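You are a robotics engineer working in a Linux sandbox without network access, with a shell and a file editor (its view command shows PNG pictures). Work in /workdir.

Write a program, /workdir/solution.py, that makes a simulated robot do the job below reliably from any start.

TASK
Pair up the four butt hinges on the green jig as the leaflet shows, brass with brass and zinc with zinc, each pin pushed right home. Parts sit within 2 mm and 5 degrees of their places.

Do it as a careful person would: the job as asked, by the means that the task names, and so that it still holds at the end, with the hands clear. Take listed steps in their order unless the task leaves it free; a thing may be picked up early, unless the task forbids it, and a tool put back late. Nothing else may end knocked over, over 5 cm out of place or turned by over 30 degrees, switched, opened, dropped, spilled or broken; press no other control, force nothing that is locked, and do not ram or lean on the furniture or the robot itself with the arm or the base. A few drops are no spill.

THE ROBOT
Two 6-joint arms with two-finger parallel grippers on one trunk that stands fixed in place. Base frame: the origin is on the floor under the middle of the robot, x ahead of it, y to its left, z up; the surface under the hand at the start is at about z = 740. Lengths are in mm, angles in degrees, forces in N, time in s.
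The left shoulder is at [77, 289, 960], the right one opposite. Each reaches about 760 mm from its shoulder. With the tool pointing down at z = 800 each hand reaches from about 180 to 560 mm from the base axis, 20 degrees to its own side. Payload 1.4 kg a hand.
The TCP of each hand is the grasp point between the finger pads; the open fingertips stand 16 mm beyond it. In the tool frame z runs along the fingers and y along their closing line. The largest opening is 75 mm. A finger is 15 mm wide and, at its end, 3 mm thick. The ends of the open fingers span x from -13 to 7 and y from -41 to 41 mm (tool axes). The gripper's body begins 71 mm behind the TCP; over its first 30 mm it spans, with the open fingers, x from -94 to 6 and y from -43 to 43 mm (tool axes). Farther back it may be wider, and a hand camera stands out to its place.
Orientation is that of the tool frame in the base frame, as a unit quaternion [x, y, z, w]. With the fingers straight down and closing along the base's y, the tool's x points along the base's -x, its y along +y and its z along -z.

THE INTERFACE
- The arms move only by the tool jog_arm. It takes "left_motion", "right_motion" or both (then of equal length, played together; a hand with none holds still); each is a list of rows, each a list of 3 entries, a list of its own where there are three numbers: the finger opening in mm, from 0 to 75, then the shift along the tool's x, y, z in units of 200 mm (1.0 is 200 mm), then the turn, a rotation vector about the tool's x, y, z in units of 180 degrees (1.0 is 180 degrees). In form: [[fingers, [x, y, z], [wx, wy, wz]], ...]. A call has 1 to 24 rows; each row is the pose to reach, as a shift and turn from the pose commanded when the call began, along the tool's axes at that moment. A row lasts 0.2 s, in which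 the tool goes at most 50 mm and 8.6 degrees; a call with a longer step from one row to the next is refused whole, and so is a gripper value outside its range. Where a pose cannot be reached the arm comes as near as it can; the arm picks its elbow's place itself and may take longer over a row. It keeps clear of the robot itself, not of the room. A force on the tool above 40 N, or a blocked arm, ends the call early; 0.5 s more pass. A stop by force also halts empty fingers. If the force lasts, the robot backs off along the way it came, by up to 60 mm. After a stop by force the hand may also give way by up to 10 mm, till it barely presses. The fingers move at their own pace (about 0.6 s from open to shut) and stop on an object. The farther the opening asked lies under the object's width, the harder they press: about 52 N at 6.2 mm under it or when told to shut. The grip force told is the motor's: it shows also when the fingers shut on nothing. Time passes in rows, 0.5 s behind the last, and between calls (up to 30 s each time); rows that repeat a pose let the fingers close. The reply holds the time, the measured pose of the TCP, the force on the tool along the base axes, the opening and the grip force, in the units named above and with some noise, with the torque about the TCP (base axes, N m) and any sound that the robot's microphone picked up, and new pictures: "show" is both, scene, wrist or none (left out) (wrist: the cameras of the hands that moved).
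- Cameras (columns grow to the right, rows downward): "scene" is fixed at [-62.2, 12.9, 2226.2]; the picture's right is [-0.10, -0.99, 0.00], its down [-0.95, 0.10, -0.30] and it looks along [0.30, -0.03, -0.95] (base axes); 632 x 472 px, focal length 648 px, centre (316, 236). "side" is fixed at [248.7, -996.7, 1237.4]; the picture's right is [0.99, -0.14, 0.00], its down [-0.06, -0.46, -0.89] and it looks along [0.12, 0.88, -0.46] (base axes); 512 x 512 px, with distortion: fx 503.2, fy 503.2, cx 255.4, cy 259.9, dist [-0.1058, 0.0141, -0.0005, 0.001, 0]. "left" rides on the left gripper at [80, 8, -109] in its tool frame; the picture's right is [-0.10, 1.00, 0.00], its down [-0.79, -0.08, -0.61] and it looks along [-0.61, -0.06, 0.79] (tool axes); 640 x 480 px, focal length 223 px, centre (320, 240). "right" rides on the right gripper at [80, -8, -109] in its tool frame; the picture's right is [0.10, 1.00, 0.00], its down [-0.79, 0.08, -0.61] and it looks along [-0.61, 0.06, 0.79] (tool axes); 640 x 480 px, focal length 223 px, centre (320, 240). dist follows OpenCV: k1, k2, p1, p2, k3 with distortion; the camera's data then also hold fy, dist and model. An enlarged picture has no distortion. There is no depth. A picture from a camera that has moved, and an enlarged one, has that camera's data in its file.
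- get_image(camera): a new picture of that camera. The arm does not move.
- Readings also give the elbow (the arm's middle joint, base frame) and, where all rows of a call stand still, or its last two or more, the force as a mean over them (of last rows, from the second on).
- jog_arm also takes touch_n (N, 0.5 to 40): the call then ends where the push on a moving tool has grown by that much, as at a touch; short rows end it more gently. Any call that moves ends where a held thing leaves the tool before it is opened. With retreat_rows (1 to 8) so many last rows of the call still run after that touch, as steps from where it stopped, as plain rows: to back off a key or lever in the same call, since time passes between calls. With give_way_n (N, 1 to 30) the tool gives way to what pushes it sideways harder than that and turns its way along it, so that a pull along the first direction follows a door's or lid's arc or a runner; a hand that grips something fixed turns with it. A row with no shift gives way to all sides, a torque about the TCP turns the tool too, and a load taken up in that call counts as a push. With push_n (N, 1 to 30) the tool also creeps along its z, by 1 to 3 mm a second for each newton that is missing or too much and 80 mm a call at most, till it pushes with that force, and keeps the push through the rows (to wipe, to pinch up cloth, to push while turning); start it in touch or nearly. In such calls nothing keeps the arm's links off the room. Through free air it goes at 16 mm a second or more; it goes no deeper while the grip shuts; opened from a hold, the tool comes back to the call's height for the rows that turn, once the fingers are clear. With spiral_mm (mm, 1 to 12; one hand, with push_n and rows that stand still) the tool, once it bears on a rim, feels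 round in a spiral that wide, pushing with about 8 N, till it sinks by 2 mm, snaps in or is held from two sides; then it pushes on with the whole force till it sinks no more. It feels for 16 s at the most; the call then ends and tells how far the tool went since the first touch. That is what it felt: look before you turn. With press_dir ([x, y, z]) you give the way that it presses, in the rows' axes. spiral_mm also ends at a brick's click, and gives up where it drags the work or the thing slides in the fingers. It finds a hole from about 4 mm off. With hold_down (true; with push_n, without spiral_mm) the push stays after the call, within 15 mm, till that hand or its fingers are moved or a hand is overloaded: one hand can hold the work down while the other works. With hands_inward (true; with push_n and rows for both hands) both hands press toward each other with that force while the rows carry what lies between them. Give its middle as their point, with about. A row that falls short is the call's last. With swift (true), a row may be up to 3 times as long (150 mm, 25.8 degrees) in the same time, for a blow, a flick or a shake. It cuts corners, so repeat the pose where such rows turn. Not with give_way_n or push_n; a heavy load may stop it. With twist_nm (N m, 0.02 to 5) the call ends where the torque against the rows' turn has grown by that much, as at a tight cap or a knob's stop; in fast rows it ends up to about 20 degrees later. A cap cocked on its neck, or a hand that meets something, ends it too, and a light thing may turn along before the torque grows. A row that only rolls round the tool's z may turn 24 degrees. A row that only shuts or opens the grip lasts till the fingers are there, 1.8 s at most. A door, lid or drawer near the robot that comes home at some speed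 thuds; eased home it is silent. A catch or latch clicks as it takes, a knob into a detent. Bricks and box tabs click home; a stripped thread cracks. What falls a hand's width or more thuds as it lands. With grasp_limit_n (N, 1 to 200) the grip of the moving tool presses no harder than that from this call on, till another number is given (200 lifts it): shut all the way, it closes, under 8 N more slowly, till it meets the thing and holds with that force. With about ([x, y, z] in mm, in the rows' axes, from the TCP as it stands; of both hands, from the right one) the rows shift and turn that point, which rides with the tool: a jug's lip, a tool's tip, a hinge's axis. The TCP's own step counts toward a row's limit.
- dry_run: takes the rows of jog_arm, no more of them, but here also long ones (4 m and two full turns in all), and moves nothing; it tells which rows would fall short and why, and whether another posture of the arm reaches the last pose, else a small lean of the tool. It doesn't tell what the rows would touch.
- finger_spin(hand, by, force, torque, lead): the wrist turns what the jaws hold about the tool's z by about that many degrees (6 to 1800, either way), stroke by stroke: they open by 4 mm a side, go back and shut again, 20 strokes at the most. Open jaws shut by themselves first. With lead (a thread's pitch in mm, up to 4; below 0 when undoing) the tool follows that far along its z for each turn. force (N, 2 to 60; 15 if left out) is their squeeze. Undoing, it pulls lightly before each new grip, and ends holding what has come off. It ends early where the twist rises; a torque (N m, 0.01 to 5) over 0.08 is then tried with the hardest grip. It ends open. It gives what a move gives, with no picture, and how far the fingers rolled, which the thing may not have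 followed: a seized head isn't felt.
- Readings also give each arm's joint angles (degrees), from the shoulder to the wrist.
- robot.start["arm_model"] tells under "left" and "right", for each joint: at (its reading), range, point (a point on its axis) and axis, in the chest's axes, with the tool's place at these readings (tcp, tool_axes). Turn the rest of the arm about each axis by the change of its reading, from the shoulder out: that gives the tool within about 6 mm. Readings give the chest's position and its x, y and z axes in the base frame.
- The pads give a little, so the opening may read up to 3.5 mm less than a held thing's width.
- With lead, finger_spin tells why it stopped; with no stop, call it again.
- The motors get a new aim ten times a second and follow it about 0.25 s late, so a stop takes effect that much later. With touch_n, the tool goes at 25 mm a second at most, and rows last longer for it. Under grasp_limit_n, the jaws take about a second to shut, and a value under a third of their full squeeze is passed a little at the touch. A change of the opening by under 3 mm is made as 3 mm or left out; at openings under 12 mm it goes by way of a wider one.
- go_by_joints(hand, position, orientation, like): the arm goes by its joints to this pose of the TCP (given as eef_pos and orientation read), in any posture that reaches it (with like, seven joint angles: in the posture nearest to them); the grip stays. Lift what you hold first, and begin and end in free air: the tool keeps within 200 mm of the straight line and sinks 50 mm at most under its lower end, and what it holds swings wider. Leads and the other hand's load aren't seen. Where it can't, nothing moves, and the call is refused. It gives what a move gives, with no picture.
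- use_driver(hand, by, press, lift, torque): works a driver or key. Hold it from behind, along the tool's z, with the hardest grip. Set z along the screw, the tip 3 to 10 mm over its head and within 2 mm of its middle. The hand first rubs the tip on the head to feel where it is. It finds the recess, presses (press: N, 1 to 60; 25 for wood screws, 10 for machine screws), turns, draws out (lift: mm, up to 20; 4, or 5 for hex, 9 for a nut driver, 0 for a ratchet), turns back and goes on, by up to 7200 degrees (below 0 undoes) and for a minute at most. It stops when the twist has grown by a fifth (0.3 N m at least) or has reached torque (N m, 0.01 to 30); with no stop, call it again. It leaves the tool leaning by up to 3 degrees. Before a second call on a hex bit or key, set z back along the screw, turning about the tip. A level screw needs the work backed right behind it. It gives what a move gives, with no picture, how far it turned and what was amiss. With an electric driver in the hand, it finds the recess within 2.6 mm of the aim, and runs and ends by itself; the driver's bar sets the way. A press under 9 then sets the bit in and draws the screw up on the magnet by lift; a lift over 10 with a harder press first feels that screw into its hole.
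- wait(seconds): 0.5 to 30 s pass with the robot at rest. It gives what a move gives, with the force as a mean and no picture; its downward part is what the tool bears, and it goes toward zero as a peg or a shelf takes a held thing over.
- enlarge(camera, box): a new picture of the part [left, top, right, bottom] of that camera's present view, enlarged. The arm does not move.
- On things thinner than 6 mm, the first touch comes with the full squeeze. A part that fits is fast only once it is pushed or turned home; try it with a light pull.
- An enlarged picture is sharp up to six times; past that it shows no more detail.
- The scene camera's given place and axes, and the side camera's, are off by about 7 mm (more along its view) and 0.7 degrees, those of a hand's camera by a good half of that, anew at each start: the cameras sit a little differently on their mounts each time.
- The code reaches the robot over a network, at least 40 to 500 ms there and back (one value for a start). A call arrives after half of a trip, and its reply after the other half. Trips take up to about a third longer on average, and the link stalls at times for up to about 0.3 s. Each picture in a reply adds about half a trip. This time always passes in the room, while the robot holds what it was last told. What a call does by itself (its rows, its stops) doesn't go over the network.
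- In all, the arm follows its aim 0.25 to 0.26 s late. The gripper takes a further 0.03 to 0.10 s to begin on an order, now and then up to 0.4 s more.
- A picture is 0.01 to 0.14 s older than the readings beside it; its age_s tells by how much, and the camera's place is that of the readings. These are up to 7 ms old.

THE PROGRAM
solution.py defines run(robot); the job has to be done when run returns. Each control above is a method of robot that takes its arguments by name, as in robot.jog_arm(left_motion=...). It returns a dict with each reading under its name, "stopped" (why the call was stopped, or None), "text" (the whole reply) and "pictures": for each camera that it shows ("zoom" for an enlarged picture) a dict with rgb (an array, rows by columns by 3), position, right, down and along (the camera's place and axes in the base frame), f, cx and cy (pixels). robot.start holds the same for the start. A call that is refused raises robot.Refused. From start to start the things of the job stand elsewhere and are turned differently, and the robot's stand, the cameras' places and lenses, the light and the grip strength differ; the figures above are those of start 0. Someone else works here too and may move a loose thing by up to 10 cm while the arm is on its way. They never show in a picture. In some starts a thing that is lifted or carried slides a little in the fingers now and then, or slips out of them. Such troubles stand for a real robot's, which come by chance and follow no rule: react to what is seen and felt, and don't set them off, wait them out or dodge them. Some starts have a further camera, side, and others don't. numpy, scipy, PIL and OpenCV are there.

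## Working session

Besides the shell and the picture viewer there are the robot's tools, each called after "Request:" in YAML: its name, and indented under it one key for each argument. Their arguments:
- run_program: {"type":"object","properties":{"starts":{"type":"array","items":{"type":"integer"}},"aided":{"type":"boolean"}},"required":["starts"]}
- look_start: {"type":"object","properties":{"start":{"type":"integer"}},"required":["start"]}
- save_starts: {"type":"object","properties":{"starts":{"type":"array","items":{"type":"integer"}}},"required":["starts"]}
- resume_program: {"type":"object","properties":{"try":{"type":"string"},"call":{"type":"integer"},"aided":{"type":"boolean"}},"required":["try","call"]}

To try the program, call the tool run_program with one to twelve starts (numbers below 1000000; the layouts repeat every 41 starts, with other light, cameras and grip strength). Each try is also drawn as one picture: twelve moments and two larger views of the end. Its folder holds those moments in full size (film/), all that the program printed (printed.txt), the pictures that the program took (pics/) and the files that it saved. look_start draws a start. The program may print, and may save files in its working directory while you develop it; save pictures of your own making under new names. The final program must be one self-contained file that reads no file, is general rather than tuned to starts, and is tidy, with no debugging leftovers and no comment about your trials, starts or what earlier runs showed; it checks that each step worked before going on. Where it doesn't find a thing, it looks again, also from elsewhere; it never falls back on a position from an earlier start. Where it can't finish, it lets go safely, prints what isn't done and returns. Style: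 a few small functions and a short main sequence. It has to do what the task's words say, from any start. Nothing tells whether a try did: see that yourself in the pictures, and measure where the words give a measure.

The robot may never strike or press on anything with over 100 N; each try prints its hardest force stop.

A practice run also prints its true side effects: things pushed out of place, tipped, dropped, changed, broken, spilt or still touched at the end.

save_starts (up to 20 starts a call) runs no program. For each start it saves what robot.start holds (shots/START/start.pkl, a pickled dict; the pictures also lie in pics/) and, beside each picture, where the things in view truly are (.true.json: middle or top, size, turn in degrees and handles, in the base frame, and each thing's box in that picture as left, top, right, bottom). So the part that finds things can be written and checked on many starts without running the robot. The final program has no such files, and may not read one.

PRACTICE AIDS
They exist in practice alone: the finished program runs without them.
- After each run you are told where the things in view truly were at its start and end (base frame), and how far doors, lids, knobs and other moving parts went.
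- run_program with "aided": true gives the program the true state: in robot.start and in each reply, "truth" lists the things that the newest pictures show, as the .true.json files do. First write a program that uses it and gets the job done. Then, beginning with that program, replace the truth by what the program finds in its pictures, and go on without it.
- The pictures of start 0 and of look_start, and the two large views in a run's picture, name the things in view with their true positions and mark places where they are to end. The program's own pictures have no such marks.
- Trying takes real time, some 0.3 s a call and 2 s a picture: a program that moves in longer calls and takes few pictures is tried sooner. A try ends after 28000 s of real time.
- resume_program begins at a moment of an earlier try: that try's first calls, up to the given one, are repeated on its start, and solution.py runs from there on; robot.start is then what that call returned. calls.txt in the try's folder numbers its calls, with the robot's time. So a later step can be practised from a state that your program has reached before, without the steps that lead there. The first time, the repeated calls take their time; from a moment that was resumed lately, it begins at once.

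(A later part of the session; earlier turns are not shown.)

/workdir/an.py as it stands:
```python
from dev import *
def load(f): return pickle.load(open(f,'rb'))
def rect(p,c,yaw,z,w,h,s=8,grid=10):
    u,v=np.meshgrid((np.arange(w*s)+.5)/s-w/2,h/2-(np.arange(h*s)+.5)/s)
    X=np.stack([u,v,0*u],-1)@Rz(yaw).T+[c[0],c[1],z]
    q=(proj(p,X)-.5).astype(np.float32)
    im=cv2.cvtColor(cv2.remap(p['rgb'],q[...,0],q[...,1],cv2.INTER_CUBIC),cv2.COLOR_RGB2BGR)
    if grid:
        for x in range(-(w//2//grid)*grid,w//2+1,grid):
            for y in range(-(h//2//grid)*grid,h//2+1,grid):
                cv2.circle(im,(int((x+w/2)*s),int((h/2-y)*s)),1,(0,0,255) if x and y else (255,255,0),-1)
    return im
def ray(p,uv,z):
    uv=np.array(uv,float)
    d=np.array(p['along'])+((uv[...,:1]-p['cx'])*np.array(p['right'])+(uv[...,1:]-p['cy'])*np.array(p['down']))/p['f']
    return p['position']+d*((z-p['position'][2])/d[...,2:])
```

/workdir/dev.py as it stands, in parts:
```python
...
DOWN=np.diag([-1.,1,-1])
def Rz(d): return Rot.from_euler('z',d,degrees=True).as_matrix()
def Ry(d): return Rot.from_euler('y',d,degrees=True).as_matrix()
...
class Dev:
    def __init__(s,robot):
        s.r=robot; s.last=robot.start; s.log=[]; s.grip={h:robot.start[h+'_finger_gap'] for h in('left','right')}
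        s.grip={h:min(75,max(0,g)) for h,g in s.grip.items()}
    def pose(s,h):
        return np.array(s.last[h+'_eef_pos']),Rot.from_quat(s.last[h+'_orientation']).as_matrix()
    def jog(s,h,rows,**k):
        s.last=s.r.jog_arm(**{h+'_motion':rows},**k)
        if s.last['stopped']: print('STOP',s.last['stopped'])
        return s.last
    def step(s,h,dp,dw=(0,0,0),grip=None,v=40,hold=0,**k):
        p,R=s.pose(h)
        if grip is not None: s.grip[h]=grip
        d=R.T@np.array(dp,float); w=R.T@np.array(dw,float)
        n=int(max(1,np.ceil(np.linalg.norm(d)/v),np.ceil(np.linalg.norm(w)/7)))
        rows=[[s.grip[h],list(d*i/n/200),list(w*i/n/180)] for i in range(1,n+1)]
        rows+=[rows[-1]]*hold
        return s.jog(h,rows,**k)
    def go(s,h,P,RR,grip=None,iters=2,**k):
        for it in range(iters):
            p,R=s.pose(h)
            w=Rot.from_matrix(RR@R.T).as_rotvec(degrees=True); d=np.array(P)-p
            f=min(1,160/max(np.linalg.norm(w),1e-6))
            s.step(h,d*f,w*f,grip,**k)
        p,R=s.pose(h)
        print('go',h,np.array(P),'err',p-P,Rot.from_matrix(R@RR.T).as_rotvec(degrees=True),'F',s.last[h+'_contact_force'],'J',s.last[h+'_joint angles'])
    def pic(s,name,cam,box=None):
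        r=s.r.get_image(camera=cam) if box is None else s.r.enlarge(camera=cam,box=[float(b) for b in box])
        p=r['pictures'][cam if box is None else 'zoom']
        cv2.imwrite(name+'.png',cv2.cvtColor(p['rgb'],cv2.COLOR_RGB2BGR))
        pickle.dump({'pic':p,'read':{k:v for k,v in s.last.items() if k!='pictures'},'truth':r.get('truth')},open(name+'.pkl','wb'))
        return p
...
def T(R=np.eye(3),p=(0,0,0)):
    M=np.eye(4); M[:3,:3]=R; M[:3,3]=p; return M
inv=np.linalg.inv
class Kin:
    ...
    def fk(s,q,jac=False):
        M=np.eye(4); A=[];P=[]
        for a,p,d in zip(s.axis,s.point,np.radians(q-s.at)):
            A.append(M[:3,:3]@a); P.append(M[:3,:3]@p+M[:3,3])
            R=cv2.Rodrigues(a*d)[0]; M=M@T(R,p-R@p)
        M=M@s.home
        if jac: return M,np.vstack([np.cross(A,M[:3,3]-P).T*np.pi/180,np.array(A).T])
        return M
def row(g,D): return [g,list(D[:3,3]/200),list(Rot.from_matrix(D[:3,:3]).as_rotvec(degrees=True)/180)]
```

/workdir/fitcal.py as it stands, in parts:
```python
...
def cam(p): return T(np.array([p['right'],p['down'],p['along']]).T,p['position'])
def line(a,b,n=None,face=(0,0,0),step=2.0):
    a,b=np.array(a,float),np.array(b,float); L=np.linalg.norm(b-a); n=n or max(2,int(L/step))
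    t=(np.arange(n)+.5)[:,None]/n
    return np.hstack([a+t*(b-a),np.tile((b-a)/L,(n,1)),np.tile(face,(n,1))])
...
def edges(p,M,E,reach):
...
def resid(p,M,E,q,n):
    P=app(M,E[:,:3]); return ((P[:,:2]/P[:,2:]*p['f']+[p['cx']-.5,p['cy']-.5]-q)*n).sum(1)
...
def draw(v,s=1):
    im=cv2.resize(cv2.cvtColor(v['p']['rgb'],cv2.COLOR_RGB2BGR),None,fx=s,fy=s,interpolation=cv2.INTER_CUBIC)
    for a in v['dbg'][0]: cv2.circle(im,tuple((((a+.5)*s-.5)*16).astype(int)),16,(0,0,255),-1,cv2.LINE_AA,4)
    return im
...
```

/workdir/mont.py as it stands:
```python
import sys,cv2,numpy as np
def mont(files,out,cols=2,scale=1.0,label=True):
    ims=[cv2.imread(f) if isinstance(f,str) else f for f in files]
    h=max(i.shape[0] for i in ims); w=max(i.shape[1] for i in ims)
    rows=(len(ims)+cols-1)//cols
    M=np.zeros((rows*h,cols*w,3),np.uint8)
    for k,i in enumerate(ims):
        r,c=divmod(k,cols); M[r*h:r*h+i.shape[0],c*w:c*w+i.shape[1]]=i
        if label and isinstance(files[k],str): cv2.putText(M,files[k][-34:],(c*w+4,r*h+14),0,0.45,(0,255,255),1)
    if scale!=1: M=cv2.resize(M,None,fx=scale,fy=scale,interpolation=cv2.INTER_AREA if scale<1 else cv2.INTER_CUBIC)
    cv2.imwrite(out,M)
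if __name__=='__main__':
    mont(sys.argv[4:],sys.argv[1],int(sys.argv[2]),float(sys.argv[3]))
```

Request:
run_program:
  starts: [0,1,2]

```text
start 0: the program ran to its end; ended at 226 s after 85 calls; force stops 0; side effects: none; picture: runs/006_start0/film.png
truly, at the start (base frame, mm): brass two-knuckle leaf middle [309.0, 99.0, 747.0], turned -77.0 degrees; brass one-knuckle leaf middle [333.0, 202.0, 747.0], turned -99.0 degrees; brass hinge pin middle [502.0, 300.0, 766.0], turned -93.0 degrees; brass two-knuckle leaf middle [482.0, 393.0, 747.0], turned -71.0 degrees; brass one-knuckle leaf middle [376.0, 450.0, 747.0], turned -166.0 degrees; brass hinge pin middle [500.0, 250.0, 766.0], turned -93.0 degrees; zinc two-knuckle leaf middle [295.0, -211.0, 747.0], turned -99.0 degrees; zinc one-knuckle leaf middle [257.0, -340.0, 747.0], turned 61.0 degrees; zinc hinge pin middle [559.0, -346.0, 766.0], turned -82.0 degrees; zinc two-knuckle leaf middle [366.0, -398.0, 747.0], turned -161.0 degrees; zinc one-knuckle leaf middle [352.0, -530.0, 747.0], turned -44.0 degrees; zinc hinge pin middle [565.0, -395.0, 766.0], turned -82.0 degrees; brass pin rest middle [507.0, 275.0, 753.0], turned -93.0 degrees; butt hinge leaflet middle [704.0, 34.0, 873.0], turned -82.0 degrees; zinc pin rest middle [567.0, -370.0, 753.0], turned -82.0 degrees
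truly, at the end (base frame, mm): brass two-knuckle leaf middle [309.0, 99.0, 747.0], turned -77.0 degrees; brass one-knuckle leaf middle [333.0, 202.0, 747.0], turned -99.0 degrees; brass hinge pin middle [502.0, 300.0, 766.0], turned -93.0 degrees; brass two-knuckle leaf middle [482.0, 393.0, 747.0], turned -71.0 degrees; brass one-knuckle leaf middle [376.0, 450.0, 747.0], turned -166.0 degrees; brass hinge pin middle [500.0, 250.0, 766.0], turned -93.0 degrees; zinc two-knuckle leaf middle [295.0, -211.0, 747.0], turned -99.0 degrees; zinc one-knuckle leaf middle [257.0, -340.0, 747.0], turned 61.0 degrees; zinc hinge pin middle [559.0, -346.0, 766.0], turned -82.0 degrees; zinc two-knuckle leaf middle [366.0, -398.0, 747.0], turned -161.0 degrees; zinc one-knuckle leaf middle [352.0, -530.0, 747.0], turned -44.0 degrees; zinc hinge pin middle [565.0, -395.0, 766.0], turned -82.0 degrees; brass pin rest middle [507.0, 275.0, 753.0], turned -93.0 degrees; butt hinge leaflet middle [704.0, 34.0, 873.0], turned -82.0 degrees; zinc pin rest middle [567.0, -370.0, 753.0], turned -82.0 degrees
go right [ 300 -420  950] err [ 0.5 -0.6  0.3] [-0.11  0.    0.11] F [-1.5, 1.0, -0.7] J [-22.9, 8.4, 0.0, 102.3, 69.2, 90.1, -23.0]
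go left [430  60 830] err [ 0.5 -0.1 -1.4] [ 0.12 -0.21 -0.1 ] F [1.9, -0.6, 0.5] J [32.0, 43.7, 0.0, 77.9, 49.8, 95.5, 31.5]
none mean [-0.95  1.4  -4.69  0.3   0.52 -0.19] std [1.13 0.77 2.62 0.16 0.19 0.12] t 14.7
up1 mean [ 1.22  0.12 -2.19  0.13  0.12 -0.31] std [1.13 0.89 2.96 0.22 0.35 0.1 ] t 27.1
up4 mean [ 0.92  0.02 -2.95  0.22  0.26 -0.29] std [1.32 0.89 2.9  0.24 0.37 0.09] t 45.6
j1 mean [-2.76  0.97 -3.08  1.07  0.2  -0.18] std [1.39 1.02 2.08 0.18 0.19 0.14] t 60.0
j3 mean [-1.64  1.84 -2.44  1.1   0.05  0.02] std [1.   0.59 0.93 0.19 0.16 0.07] t 78.6
dith1 mean [ 0.08  1.73 -6.71  0.9   0.35 -0.12] std [0.87 0.9  1.26 0.11 0.18 0.11] t 117.0
dith2 mean [-0.34  2.25 -7.56  0.99  0.51 -0.15] std [0.95 0.64 1.88 0.13 0.25 0.08] t 171.4
dith3 mean [-0.27  1.87 -7.53  0.94  0.45 -0.17] std [0.83 0.68 1.47 0.11 0.12 0.08] t 225.9

start 1: the program ran to its end; ended at 227 s after 85 calls; force stops 0; side effects: none; picture: runs/006_start1/film.png
truly, at the start (base frame, mm): brass two-knuckle leaf middle [327.0, 124.0, 747.0], turned -100.0 degrees; brass one-knuckle leaf middle [334.0, 300.0, 747.0], turned 114.0 degrees; brass hinge pin middle [557.0, 386.0, 766.0], turned -63.0 degrees; brass two-knuckle leaf middle [408.0, 469.0, 747.0], turned -79.0 degrees; brass one-knuckle leaf middle [292.0, 469.0, 747.0], turned 82.0 degrees; brass hinge pin middle [580.0, 342.0, 766.0], turned -63.0 degrees; zinc two-knuckle leaf middle [435.0, -255.0, 747.0], turned 166.0 degrees; zinc one-knuckle leaf middle [308.0, -151.0, 747.0], turned -71.0 degrees; zinc hinge pin middle [550.0, -271.0, 766.0], turned -91.0 degrees; zinc two-knuckle leaf middle [575.0, -416.0, 747.0], turned -86.0 degrees; zinc one-knuckle leaf middle [327.0, -367.0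, 747.0], turned 26.0 degrees; zinc hinge pin middle [549.0, -321.0, 766.0], turned -91.0 degrees; zinc pin rest middle [555.0, -296.0, 753.0], turned -91.0 degrees; brass pin rest middle [573.0, 367.0, 753.0], turned -63.0 degrees
truly, at the end (base frame, mm): brass two-knuckle leaf middle [327.0, 124.0, 747.0], turned -100.0 degrees; brass one-knuckle leaf middle [334.0, 300.0, 747.0], turned 114.0 degrees; brass hinge pin middle [557.0, 386.0, 766.0], turned -63.0 degrees; brass two-knuckle leaf middle [408.0, 469.0, 747.0], turned -79.0 degrees; brass one-knuckle leaf middle [292.0, 469.0, 747.0], turned 82.0 degrees; brass hinge pin middle [580.0, 342.0, 766.0], turned -63.0 degrees; zinc two-knuckle leaf middle [435.0, -255.0, 747.0], turned 166.0 degrees; zinc one-knuckle leaf middle [308.0, -151.0, 747.0], turned -71.0 degrees; zinc hinge pin middle [550.0, -271.0, 766.0], turned -91.0 degrees; zinc two-knuckle leaf middle [575.0, -416.0, 747.0], turned -86.0 degrees; zinc one-knuckle leaf middle [327.0, -367.0, 747.0], turned 26.0 degrees; zinc hinge pin middle [549.0, -321.0, 766.0], turned -91.0 degrees; butt hinge leaflet middle [744.0, -19.0, 873.0], turned -96.0 degrees; zinc pin rest middle [555.0, -296.0, 753.0], turned -91.0 degrees; brass pin rest middle [573.0, 367.0, 753.0], turned -63.0 degrees
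go right [ 300 -420  950] err [-0.2  0.  -0.5] [-0.23 -0.23  0.23] F [-0.1, -0.7, 2.4] J [-22.9, 8.0, 0.0, 102.9, 68.8, 90.1, -23.1]
go left [430  60 830] err [ 1.9 -1.4  0.2] [-0.14 -0.44  0.33] F [-3.0, 2.8, -0.8] J [32.0, 43.8, 0.0, 77.6, 49.8, 95.4, 31.9]
none mean [-1.91  0.12 -5.17  0.43  0.63 -0.03] std [1.21 0.89 2.42 0.12 0.21 0.08] t 14.0
up1 mean [ 1.05 -1.47 -1.31  0.18  0.22  0.01] std [1.06 0.57 2.94 0.25 0.39 0.07] t 26.7
up4 mean [-0.1  -1.46 -1.98  0.33  0.42  0.  ] std [0.97 0.89 3.03 0.22 0.35 0.08] t 45.4
j1 mean [-3.74 -0.23 -2.2   1.12  0.24  0.21] std [0.94 0.72 1.59 0.19 0.17 0.11] t 60.3
j3 mean [-2.97  0.56 -1.33  1.1   0.12  0.36] std [1.   0.54 0.79 0.2  0.21 0.09] t 79.2
dith1 mean [-0.47  0.33 -5.51  0.78  0.3   0.22] std [0.63 0.57 1.02 0.11 0.15 0.13] t 117.9
dith2 mean [-1.29  0.19 -6.33  0.79  0.4   0.15] std [0.77 0.72 0.46 0.13 0.16 0.12] t 172.6
dith3 mean [-1.75  0.77 -6.68  0.9   0.47  0.13] std [0.52 0.36 0.95 0.08 0.07 0.09] t 227.3

start 2: the program ran to its end; ended at 225 s after 85 calls; force stops 0; side effects: none; picture: runs/006_start2/film.png
truly, at the start (base frame, mm): brass two-knuckle leaf middle [479.0, 265.0, 747.0], turned -144.0 degrees; brass one-knuckle leaf middle [404.0, 161.0, 747.0], turned 6.0 degrees; brass hinge pin middle [712.0, 328.0, 766.0], turned -69.0 degrees; brass two-knuckle leaf middle [500.0, 373.0, 747.0], turned 43.0 degrees; brass one-knuckle leaf middle [373.0, 280.0, 747.0], turned -7.0 degrees; brass hinge pin middle [730.0, 281.0, 766.0], turned -69.0 degrees; zinc two-knuckle leaf middle [432.0, -307.0, 747.0], turned 110.0 degrees; zinc one-knuckle leaf middle [376.0, -96.0, 747.0], turned 114.0 degrees; zinc hinge pin middle [625.0, -313.0, 766.0], turned -104.0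 degrees; zinc two-knuckle leaf middle [513.0, -476.0, 747.0], turned 7.0 degrees; zinc one-knuckle leaf middle [391.0, -410.0, 747.0], turned -175.0 degrees; zinc hinge pin middle [612.0, -361.0, 766.0], turned -104.0 degrees; zinc pin rest middle [624.0, -338.0, 753.0], turned -104.0 degrees
truly, at the end (base frame, mm): brass two-knuckle leaf middle [479.0, 265.0, 747.0], turned -144.0 degrees; brass one-knuckle leaf middle [404.0, 161.0, 747.0], turned 6.0 degrees; brass hinge pin middle [712.0, 328.0, 766.0], turned -69.0 degrees; brass two-knuckle leaf middle [500.0, 373.0, 747.0], turned 43.0 degrees; brass one-knuckle leaf middle [373.0, 280.0, 747.0], turned -7.0 degrees; brass hinge pin middle [730.0, 281.0, 766.0], turned -69.0 degrees; zinc two-knuckle leaf middle [432.0, -307.0, 747.0], turned 110.0 degrees; zinc one-knuckle leaf middle [376.0, -96.0, 747.0], turned 114.0 degrees; zinc hinge pin middle [625.0, -313.0, 766.0], turned -104.0 degrees; zinc two-knuckle leaf middle [513.0, -476.0, 747.0], turned 7.0 degrees; zinc one-knuckle leaf middle [391.0, -410.0, 747.0], turned -175.0 degrees; zinc hinge pin middle [612.0, -361.0, 766.0], turned -104.0 degrees; butt hinge leaflet middle [797.0, -28.0, 873.0], turned -75.0 degrees; zinc pin rest middle [624.0, -338.0, 753.0], turned -104.0 degrees; brass pin rest middle [726.0, 306.0, 753.0], turned -69.0 degrees
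go right [ 300 -420  950] err [-0.4 -0.6  1.2] [-0.23 -0.11  0.  ] F [-0.4, -0.4, 1.3] J [-23.0, 8.1, 0.0, 102.5, 69.3, 90.2, -23.0]
go left [430  60 830] err [ 0.8 -1.5 -1. ] [-0.1   0.02 -0.12] F [-3.6, 1.6, -0.3] J [32.0, 43.9, 0.0, 77.5, 50.0, 95.1, 31.5]
none mean [-0.99 -2.02 -3.03  0.19 -0.05  0.16] std [1.56 0.86 2.66 0.15 0.33 0.17] t 13.9
up1 mean [ 1.27 -3.69  2.54 -0.17 -0.91  0.27] std [1.17 0.89 3.   0.24 0.37 0.08] t 26.3
up4 mean [ 1.16 -3.91  2.54 -0.11 -0.81  0.35] std [1.34 0.59 3.15 0.22 0.36 0.08] t 44.8
j1 mean [-3.03 -4.08  1.8   0.65 -0.81  0.3 ] std [0.81 0.83 1.43 0.1  0.18 0.13] t 59.2
j3 mean [-2.15 -2.14  1.57  0.76 -0.75  0.52] std [0.67 0.5  1.02 0.1  0.16 0.11] t 77.7
dith1 mean [ 0.56 -2.58 -3.63  0.41 -0.54  0.26] std [0.98 0.74 1.46 0.16 0.18 0.12] t 116.1
dith2 mean [ 0.36 -2.55 -3.12  0.36 -0.55  0.19] std [1.54 0.92 2.08 0.22 0.25 0.12] t 170.6
dith3 mean [ 0.55 -2.67 -3.5   0.42 -0.5   0.27] std [0.76 0.6  1.09 0.15 0.08 0.13] t 225.0
```

```bash
cd /workdir
cat > solution.py <<'E'
import sys,os; sys.path.insert(0,'/workdir')
from dev import *
def run(robot):
    d=Dev(robot); log=[]
    sys.stdout=open('out.txt','w',buffering=1)
    for h,o,s in(('left','right',1),('right','left',-1)):
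        K=Kin(robot.start,h)
        d.go(o,[220,-560*s,980],Rz(-50*s)@DOWN)
        d.go(h,[425,-49+80*s,810],DOWN,iters=2)
        for g in(75,45,14,0):
            d.step(h,[0,0,0],grip=g,hold=4); d.pic('fing_%s_%d'%(h,g),h,[220,170,420,320])
        Q=lambda: np.array(d.last[h+'_joint angles'])[[0,1,3,4,5,6]]
        for tilt,P,dirn in((0,[425,-49+53*s,792],[0,0,-1.]),(40,[382,-49+53*s,772],[1.,0,0])):
            d.go(h,np.array(P)+[-10,0,50],Ry(-tilt)@DOWN,iters=1); d.go(h,P,Ry(-tilt)@DOWN,iters=2)
            q0=Q(); cmd=C0=K.fk(q0)
            for a in range(0,70,5):
                M=T(p=np.array(dirn)*a)@C0
                r=d.jog(h,[row(0,inv(cmd)@M)]*3); cmd=M
                q=Q().copy()
                for _ in range(8):
                    F,J=K.fk(q,True); q+=np.linalg.solve(J,np.r_[M[:3,3]-F[:3,3],Rot.from_matrix(M[:3,:3]@F[:3,:3].T).as_rotvec(degrees=True)])
                _,J=K.fk(Q(),True); f=np.array(r[h+'_contact_force']); tau=J[:3].T@f*.18/np.pi+J[3:].T@np.array(r[h+'_moment'])
                print(h,tilt,a,'p',d.pose(h)[0]-C0[:3,3],'lag',q-Q(),'tau',tau,'F',f); log.append((q-Q(),tau))
                if r['stopped'] or np.linalg.norm(f)>28: break
            d.step(h,-np.array(dirn)*(a+10),v=15); d.step(h,[0,0,100])
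    pickle.dump(log,open('log.pkl','wb'))
E
```

```text
(no output)
```

Request:
run_program:
  starts: [0]

```text
start 0: the program ran to its end; ended at 122 s after 96 calls; force stops 0; side effects: none; picture: runs/007_start0/film.png
truly, at the start (base frame, mm): brass two-knuckle leaf middle [309.0, 99.0, 747.0], turned -77.0 degrees; brass one-knuckle leaf middle [333.0, 202.0, 747.0], turned -99.0 degrees; brass hinge pin middle [502.0, 300.0, 766.0], turned -93.0 degrees; brass two-knuckle leaf middle [482.0, 393.0, 747.0], turned -71.0 degrees; brass one-knuckle leaf middle [376.0, 450.0, 747.0], turned -166.0 degrees; brass hinge pin middle [500.0, 250.0, 766.0], turned -93.0 degrees; zinc two-knuckle leaf middle [295.0, -211.0, 747.0], turned -99.0 degrees; zinc one-knuckle leaf middle [257.0, -340.0, 747.0], turned 61.0 degrees; zinc hinge pin middle [559.0, -346.0, 766.0], turned -82.0 degrees; zinc two-knuckle leaf middle [366.0, -398.0, 747.0], turned -161.0 degrees; zinc one-knuckle leaf middle [352.0, -530.0, 747.0], turned -44.0 degrees; zinc hinge pin middle [565.0, -395.0, 766.0], turned -82.0 degrees; brass pin rest middle [507.0, 275.0, 753.0], turned -93.0 degrees; butt hinge leaflet middle [704.0, 34.0, 873.0], turned -82.0 degrees; zinc pin rest middle [567.0, -370.0, 753.0], turned -82.0 degrees
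truly, at the end (base frame, mm): brass two-knuckle leaf middle [309.0, 99.0, 747.0], turned -77.0 degrees; brass one-knuckle leaf middle [333.0, 202.0, 747.0], turned -99.0 degrees; brass hinge pin middle [502.0, 300.0, 766.0], turned -93.0 degrees; brass two-knuckle leaf middle [482.0, 393.0, 747.0], turned -71.0 degrees; brass one-knuckle leaf middle [376.0, 450.0, 747.0], turned -166.0 degrees; brass hinge pin middle [500.0, 250.0, 766.0], turned -93.0 degrees; zinc two-knuckle leaf middle [295.0, -211.0, 747.0], turned -99.0 degrees; zinc one-knuckle leaf middle [257.0, -340.0, 747.0], turned 61.0 degrees; zinc hinge pin middle [559.0, -346.0, 766.0], turned -82.0 degrees; zinc two-knuckle leaf middle [366.0, -398.0, 747.0], turned -161.0 degrees; zinc one-knuckle leaf middle [352.0, -530.0, 747.0], turned -44.0 degrees; zinc hinge pin middle [565.0, -395.0, 766.0], turned -82.0 degrees; zinc pin rest middle [567.0, -370.0, 753.0], turned -82.0 degrees; butt hinge leaflet middle [704.0, 34.0, 873.0], turned -82.0 degrees; brass pin rest middle [507.0, 275.0, 753.0], turned -93.0 degrees
```

```bash
cd /workdir; R=$(ls -d runs/* | tail -1); grep -v ^go $R/out.txt | head -32; python3 - <<E
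import pickle,numpy as np
L=pickle.load(open('$R/log.pkl','rb')); a=np.array([l[0] for l in L]);t=np.array([l[1] for l in L])
for j in range(6): print(j,np.polyfit(np.radians(a[:,j]),t[:,j],1), np.ptp(a[:,j]))
E
cd $R; python3 ../../mont.py /workdir/m.png 4 0.75 fing_left_{75,45,14,0}.png fing_right_{75,45,14,0}.png
```

```text
left 0 0 p [-0.07  0.52 -0.94] lag [ 0.1 -0.  -0.1  0.   0.1  0. ] tau [ 0.51 -0.7  -0.99 -0.73 -0.18  0.12] F [ 2.  -3.   0.4]
left 0 5 p [ 0.03  0.62 -1.24] lag [ 0.1   0.35  0.17 -0.62  0.1  -0.  ] tau [ 0.07 -2.18 -2.26 -1.32 -0.11  0.2 ] F [ 4.6 -4.   2.6]
left 0 10 p [ 0.13  0.62 -1.44] lag [ 0.1   0.72  0.6  -1.32  0.1   0.  ] tau [-0.19 -2.24 -1.74 -0.63 -0.01  0.11] F [ 2.9 -1.9  3.8]
left 0 15 p [ 0.13  0.52 -1.64] lag [ 0.1   1.21  0.79 -2.01  0.1   0.  ] tau [-0.06 -3.62 -3.14 -1.43 -0.14  0.2 ] F [ 5.6 -4.4  5.5]
left 0 20 p [-0.07  0.52 -1.84] lag [ 0.1   1.92  0.45 -2.17  0.2  -0.  ] tau [ 0.3  -4.4  -3.42 -1.26 -0.31  0.26] F [ 4.7 -4.8  7.4]
left 0 25 p [-0.17  0.52 -2.24] lag [ 0.1   2.36  0.76 -2.82  0.2   0.  ] tau [ 0.14 -3.74 -2.3  -0.3  -0.24  0.13] F [ 2.  -2.1  7.5]
left 0 30 p [ 0.13  0.82 -2.54] lag [ 0.1   2.71  1.04 -3.55  0.2  -0.  ] tau [-0.23 -4.16 -1.78  0.58 -0.16 -0.  ] F [-0.3  0.8  9.7]
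left 0 35 p [ 0.13  0.92 -2.74] lag [ 0.2   3.17  1.19 -4.26  0.3   0.1 ] tau [-0.43 -5.3  -2.79  0.11 -0.15  0.06] F [ 1.8 -0.4 11.4]
left 0 40 p [-0.17  0.62 -2.64] lag [ 0.2   3.96  0.8  -4.46  0.5   0.1 ] tau [-0.03 -5.71 -3.35 -0.28 -0.25  0.09] F [ 2.7 -2.1 11.7]
left 0 45 p [-0.27  0.42 -2.94] lag [ 0.2   4.46  0.97 -5.03  0.5   0.1 ] tau [-0.07 -6.32 -3.18  0.32 -0.34  0.07] F [ 1.  -0.7 13.9]
left 0 50 p [-0.67  0.12 -3.34] lag [ 0.2   4.98  1.11 -5.7   0.6   0.1 ] tau [-0.26 -5.98 -2.16  1.31 -0.24 -0.03] F [-2.   2.2 14.7]
left 0 55 p [-0.47  0.32 -3.64] lag [ 0.3   5.42  1.22 -6.24  0.8   0.2 ] tau [ 0.5  -7.39 -2.97  1.25 -0.59  0.02] F [-2.4  0.5 17.6]
left 0 60 p [-0.37  0.22 -4.24] lag [ 0.3   5.98  1.29 -6.87  1.    0.3 ] tau [ 0.17 -7.39 -2.5   1.79 -0.47 -0.04] F [-3.8  2.5 18.4]
left 0 65 p [-1.07 -0.38 -4.34] lag [ 0.2   6.45  1.43 -7.58  1.    0.3 ] tau [ 0.36 -7.42 -2.18  2.17 -0.51 -0.11] F [-5.4  3.4 19. ]
left 40 0 p [0.65 0.33 0.25] lag [ 0.  -0.   0.  -0.1 -0.1  0. ] tau [ 0.76 -1.98 -0.33  0.12  0.08  0.05] F [-4.   1.1  6. ]
left 40 5 p [0.95 0.63 0.15] lag [-0.47  0.38 -0.43 -0.43 -0.18  0.03] tau [ 0.85 -1.27  1.56  1.2   0.15 -0.08] F [-8.   4.4  6.5]
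left 40 10 p [1.25 0.83 0.25] lag [-0.82  0.67 -0.39 -1.63  0.05  0.18] tau [ 0.93 -2.39  1.07  1.14  0.29 -0.09] F [-8.8  4.8  9.5]
left 40 15 p [1.55 1.13 0.25] lag [-1.17  1.06 -0.86 -2.12  0.28  0.23] tau [ 1.61 -2.61  1.35  1.4   0.14 -0.14] F [-11.    4.8  10.7]
left 40 20 p [2.05 1.13 0.75] lag [-1.41  1.27 -0.76 -3.49  0.71  0.2 ] tau [ 2.48 -2.99  1.4   1.58 -0.15 -0.08] F [-13.3   4.1  12.1]
left 40 25 p [2.45 1.33 0.85] lag [-1.74  1.58 -0.67 -4.74  1.04  0.28] tau [ 3.02 -3.37  1.2   1.55 -0.29 -0.03] F [-14.4   3.4  12.9]
left 40 30 p [2.65 1.63 0.75] lag [-1.96  1.9  -0.8  -5.67  1.48  0.37] tau [ 2.97 -3.9   1.35  1.86 -0.22 -0.11] F [-15.5   4.6  15. ]
left 40 35 p [2.95 1.73 0.85] lag [-2.27  2.13 -0.95 -6.68  1.72  0.27] tau [ 3.07 -4.23  1.49  2.06 -0.22 -0.11] F [-16.6   5.3  16.2]
left 40 40 p [3.65 2.03 1.15] lag [-2.37  2.37 -0.82 -7.98  2.46  0.48] tau [ 3.98 -4.03  2.08  2.52 -0.58 -0.07] F [-19.4   4.9  16.5]
left 40 45 p [3.95 2.03 1.35] lag [-2.66  2.62 -0.82 -9.15  2.7   0.21] tau [ 3.67 -5.19  1.36  2.39 -0.38 -0.12] F [-18.8   5.4  19.2]
left 40 50 p [4.45 2.13 1.35] lag [ -2.85   2.67  -0.43 -10.71   3.25   0.44] tau [ 4.05 -5.85  1.19  2.53 -0.48 -0.06] F [-20.1   5.3  21. ]
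right 0 0 p [-0.75  0.26 -0.44] lag [-0.1  0.  -0.1  0.  -0.1  0. ] tau [ 0.04 -0.98 -0.6  -0.02 -0.09  0.  ] F [0.4 0.3 2.3]
right 0 5 p [-0.25  0.36 -5.84] lag [-0.1  -0.23  0.26 -0.22 -0.1   0.  ] tau [-0.22 -0.4  -0.24  0.02  0.06 -0.05] F [ 0.5 -0.4  1. ]
right 0 10 p [-0.25  0.46 -7.64] lag [-0.1   0.15  0.29 -0.54 -0.1   0.  ] tau [-0.08 -2.04 -1.63 -0.47 -0.07  0.01] F [2.2 0.9 4. ]
right 0 15 p [-0.15  0.26 -7.84] lag [-0.1   0.65  0.59 -1.34 -0.1  -0.  ] tau [ 0.39 -2.46 -1.69 -0.24 -0.23  0.04] F [1.4 1.7 5.4]
right 0 20 p [-0.35  0.56 -8.04] lag [-0.1   1.16  0.77 -2.03 -0.1   0.  ] tau [-0.28 -3.58 -2.42 -0.32  0.   -0.01] F [2.7 0.6 7.9]
right 0 25 p [-0.45  0.76 -8.34] lag [-0.1   1.68  1.03 -2.81 -0.1   0.  ] tau [-0.48 -3.99 -2.27  0.05  0.04 -0.01] F [ 1.6 -0.4  9.5]
right 0 30 p [-0.45  0.66 -8.64] lag [-0.1   2.12  1.26 -3.59 -0.1   0.  ] tau [ 0.16 -4.91 -2.67  0.23 -0.27  0.03] F [ 0.9  0.9 12. ]
0 [-8.14309664e+01  4.96941514e-02] 3.1498727615743363
1 [-70.55101471  -1.0300088 ] 6.68088244866361
2 [-105.39008628   -0.12650203] 4.201387668107472
3 [-15.87782564  -0.26795551] 12.54184993911949
4 [-8.87860624 -0.09868251] 4.085494301263623
5 [-11.77457429   0.01596363] 0.6446882265725762
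```

View /workdir/m.png

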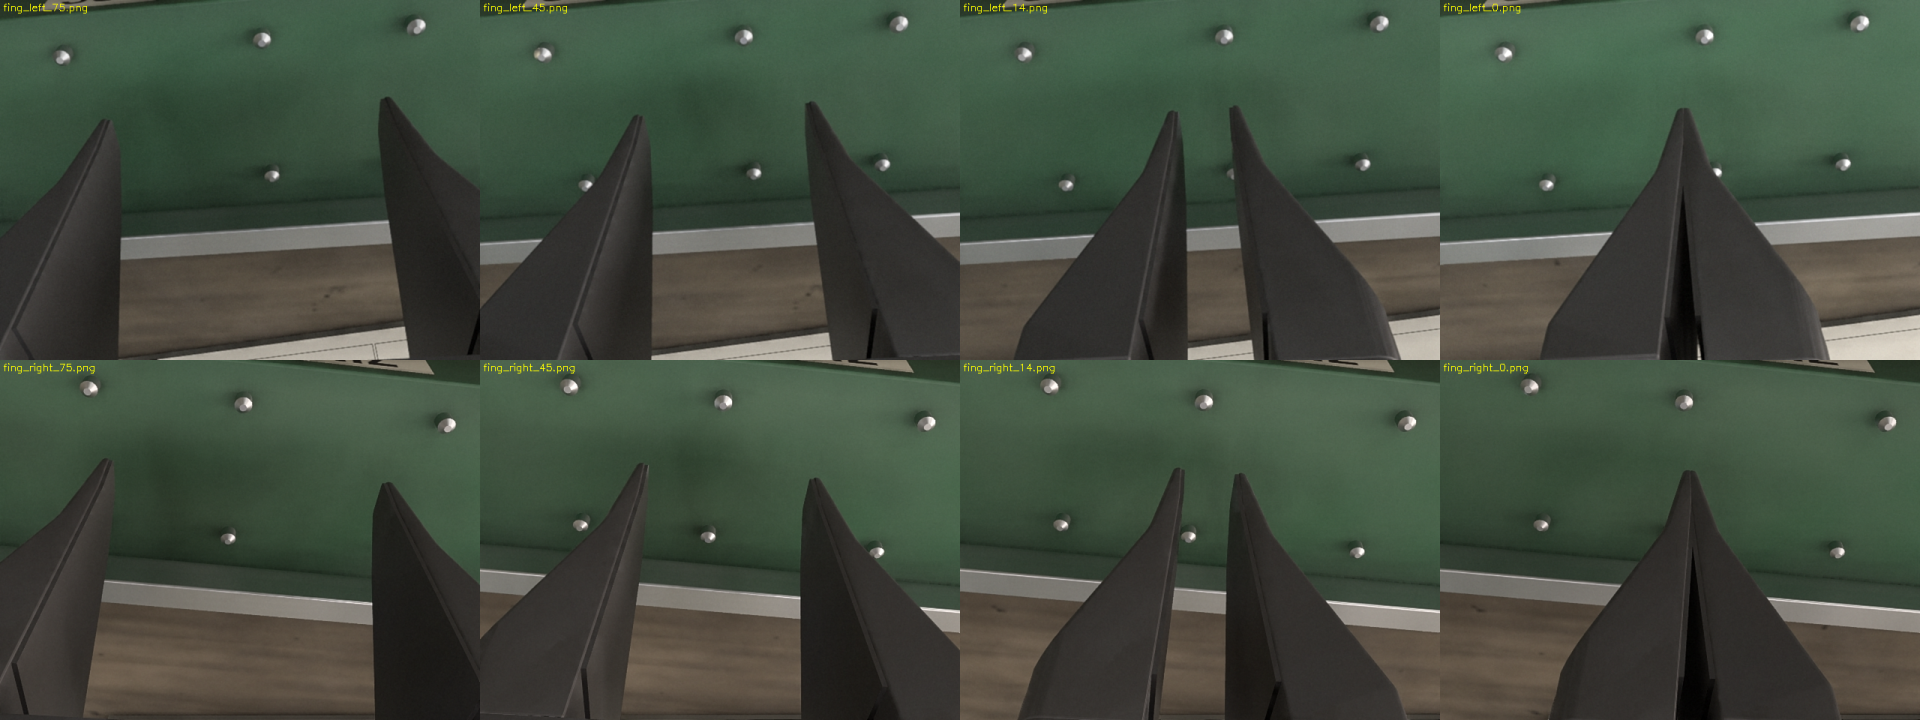

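```bash
cd /workdir
cat > c4.py <<'E'
from fitcal import *
from mont import mont
R='runs/007_start0/'
def fing(D,g):
    E=[]
    for s in(1,-1):
        P=lambda x,u,z:(x,s*(g/2+u),z)
        E+=[line(P(6,D['u0'],15),P(6,D['u1'],D['z1']),14),line(P(6,D['u1'],D['z1']),P(6,D['u2'],-22),16),line(P(6,.4,16),P(6,1.6,16),4)]
        E+=[line(P(D['xb'],0,14),P(D['xc'],D['uc'],-8),20,(-.7,-s*.02,.7)),line(P(5,0,14),P(D['xb'],0,14)+np.array([0,0,2]),4)][:1]
    return np.vstack(E)
V=[]
for i,h in enumerate(('left','right')):
    for g in(75,45,14,0):
        d=load(R+f'fing_{h}_{g}.pkl'); r=d['read']; H=T(Rot.from_quat(r[h+'_orientation']).as_matrix(),r[h+'_eef_pos'])
        V.append(dict(p=d['pic'],M=inv(cam(d['pic']))@H,g=r[h+'_finger_gap'],i=i)); print(h,r[h+'_finger_gap'],inv(V[-1]['M'])[:3,3])
D=dict(u0=2.2,u1=5.5,z1=0,u2=20,xb=-8,xc=-32,uc=0,g0=0)
off=np.zeros((2,3))
for reach in(20,14,10,8,6,4,3,3,2,2):
    obs=[]
    for v in V:
        E=fing(D,v['g']+D['g0']); M=v['M']@T(p=off[v['i']]); q,n,w,u=edges(v['p'],M,E,reach); eye=inv(M)[:3,3]
        far=np.abs(E[:,6])>0; w=w*(~far|(np.sign(E[:,1])*(E[:,1]-eye[1])>5)); obs.append((q,n,w)); v['dbg']=(u[w>0],)
    def fun(x):
        DD={k:D[k]+x[6+i] for i,k in enumerate(D)}
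        return np.concatenate([resid(v['p'],v['M']@T(p=off[v['i']]+x[3*v['i']:][:3]),fing(DD,v['g']+DD['g0']),q,n)*np.sqrt(w) for v,(q,n,w) in zip(V,obs)]+[x[6:]*(.5 if reach<12 else 50)])
    r=least_squares(fun,np.zeros(6+len(D)),loss='cauchy',f_scale=reach/5); off+=r.x[:6].reshape(2,3); D={k:D[k]+r.x[6+i] for i,k in enumerate(D)}
print(off,{k:round(float(x),2) for k,x in D.items()},np.median(np.abs(r.fun)))
mont([draw(v) for v in V[:3]+V[4:7]],'m.png',3)
E
python3 c4.py
```

```text
left 75.1 [  79.83    7.31 -108.47]
left 45.1 [  80.02    7.41 -108.13]
left 14.0 [  80.03    7.35 -108.13]
left 0.0 [  80.03    7.35 -108.13]
right 75.1 [  79.72   -7.7  -109.04]
right 45.1 [  80.04   -7.46 -109.32]
right 14.0 [  79.92   -7.36 -109.28]
right 0.0 [  80.02   -7.46 -109.18]
[[-3.93  0.59  3.82]
 [-4.04  2.97  2.34]] {'u0': 2.92, 'u1': 7.28, 'z1': -9.61, 'u2': 18.3, 'xb': -8.35, 'xc': -26.75, 'uc': 0.56, 'g0': 0.1} 0.0
```

View /workdir/m.png

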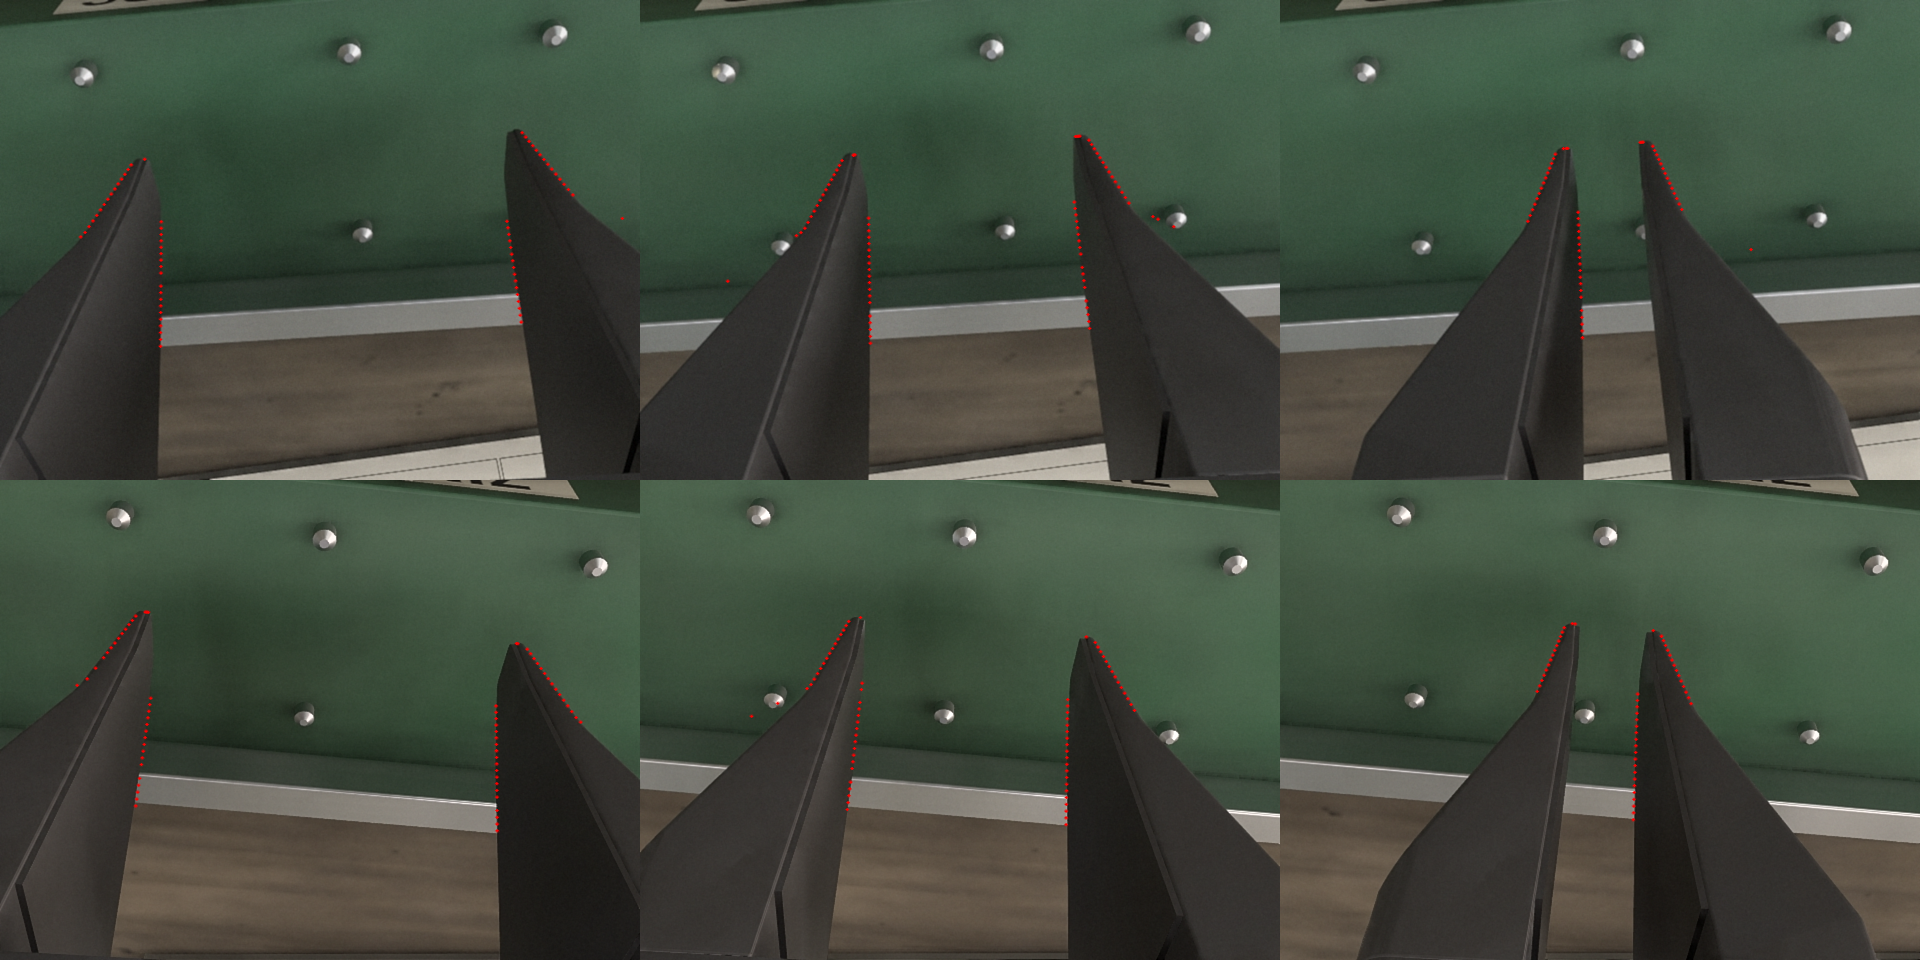

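```bash
cd /workdir; python3 - <<'E'
import re
s=open('c4.py').read()
s=s.replace("D=dict(u0=2.2,u1=5.5,z1=0,u2=20,xb=-8,xc=-32,uc=0,g0=0)","D=dict(u0=2.9,u1=7.2,z1=-9,u2=13,xb=-8.3,xc=-26.7,uc=0.5,g0=0,xd=-6,ud=.3)").replace("off=np.zeros((2,3))","off=np.array([[-3.93,.59,3.82],[-4.04,2.97,2.34]])").replace("(20,14,10,8,6,4,3,3,2,2)","(10,8,6,4,3,3,2,2)")
s=s.replace("line(P(5,0,14),P(D['xb'],0,14)+np.array([0,0,2]),4)][:1]","line(P(4,D['ud'],16),P(D['xd'],D['ud'],16),8,(-.1,-s*.02,.7))]").replace("D['xd']","-4")
open('c4.py','w').write(s)
E
python3 c4.py | tail -2; grep -n "go right" runs/004_start0/printed.txt | sed -n 13,16p
python3 - <<'E'
import sys; sys.path.insert(0,'/workdir')
from an import *
# crossbeam from two scene views and side view
for s,uv in((0,[(107,357),(519,315)]),(4,[(154,153),(535,96),(156,170),(538,118)]),(3,[(599,131),(599,160)])):
    p=load(f'/workdir/shots/{s}/start.pkl')['pictures']['scene']
    for z in(890,820): print(s,z,ray(p,uv,z).round(0).tolist())
E
```

```text
[[-3.83  0.57  3.92]
 [-3.59  2.93  1.66]] {'u0': 2.81, 'u1': 7.42, 'z1': -10.86, 'u2': 12.13, 'xb': -9.16, 'xc': -27.31, 'uc': 0.66, 'g0': 0.12, 'xd': -6.0, 'ud': -0.02} 0.12324281123884398
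14:go right [ 296.56 -340.    782.  ] err [-0.46  0.2  -0.4 ] [-0.02  0.18 -0.11] F [-0.1, 0.2, 1.2] J [-6.6, 42.5, 0.0, 105.0, 57.6, 92.7, -5.8]
15:go right [ 266.81 -340.    833.14] err [-2.21 -1.6  -3.84] [-0.62  1.    0.24] F [2.1, 0.9, -2.3] J [-11.7, -11.4, 0.0, 151.0, 21.7, 86.7, -11.5]
16:go right [ 266.81 -340.    793.14] err [-1.81  0.2  -0.44] [ 0.13 -0.04 -0.09] F [-2.1, 2.0, 1.3] J [-11.9, -3.7, 0.0, 156.3, 7.9, 85.9, -11.1]
17:go right [ 269.5  -318.35  827.  ] err [-1.3  -1.75 -2.2 ] [ 1.08 -0.04 -1.02] F [-1.7, -1.7, -0.2] J [3.6, 3.1, 0.0, 139.4, 37.4, 88.9, -55.5]
0 890 [[148.0, 420.0, 890.0], [145.0, -434.0, 890.0]]
0 820 [[159.0, 441.0, 820.0], [156.0, -457.0, 820.0]]
4 890 [[169.0, -431.0, 890.0], [108.0, 406.0, 890.0], [209.0, -427.0, 890.0], [162.0, 401.0, 890.0]]
4 820 [[133.0, -453.0, 820.0], [68.0, 445.0, 820.0], [176.0, -449.0, 820.0], [126.0, 440.0, 820.0]]
3 890 [[128.0, 397.0, 890.0], [186.0, 397.0, 890.0]]
3 820 [[97.0, 433.0, 820.0], [160.0, 434.0, 820.0]]
```

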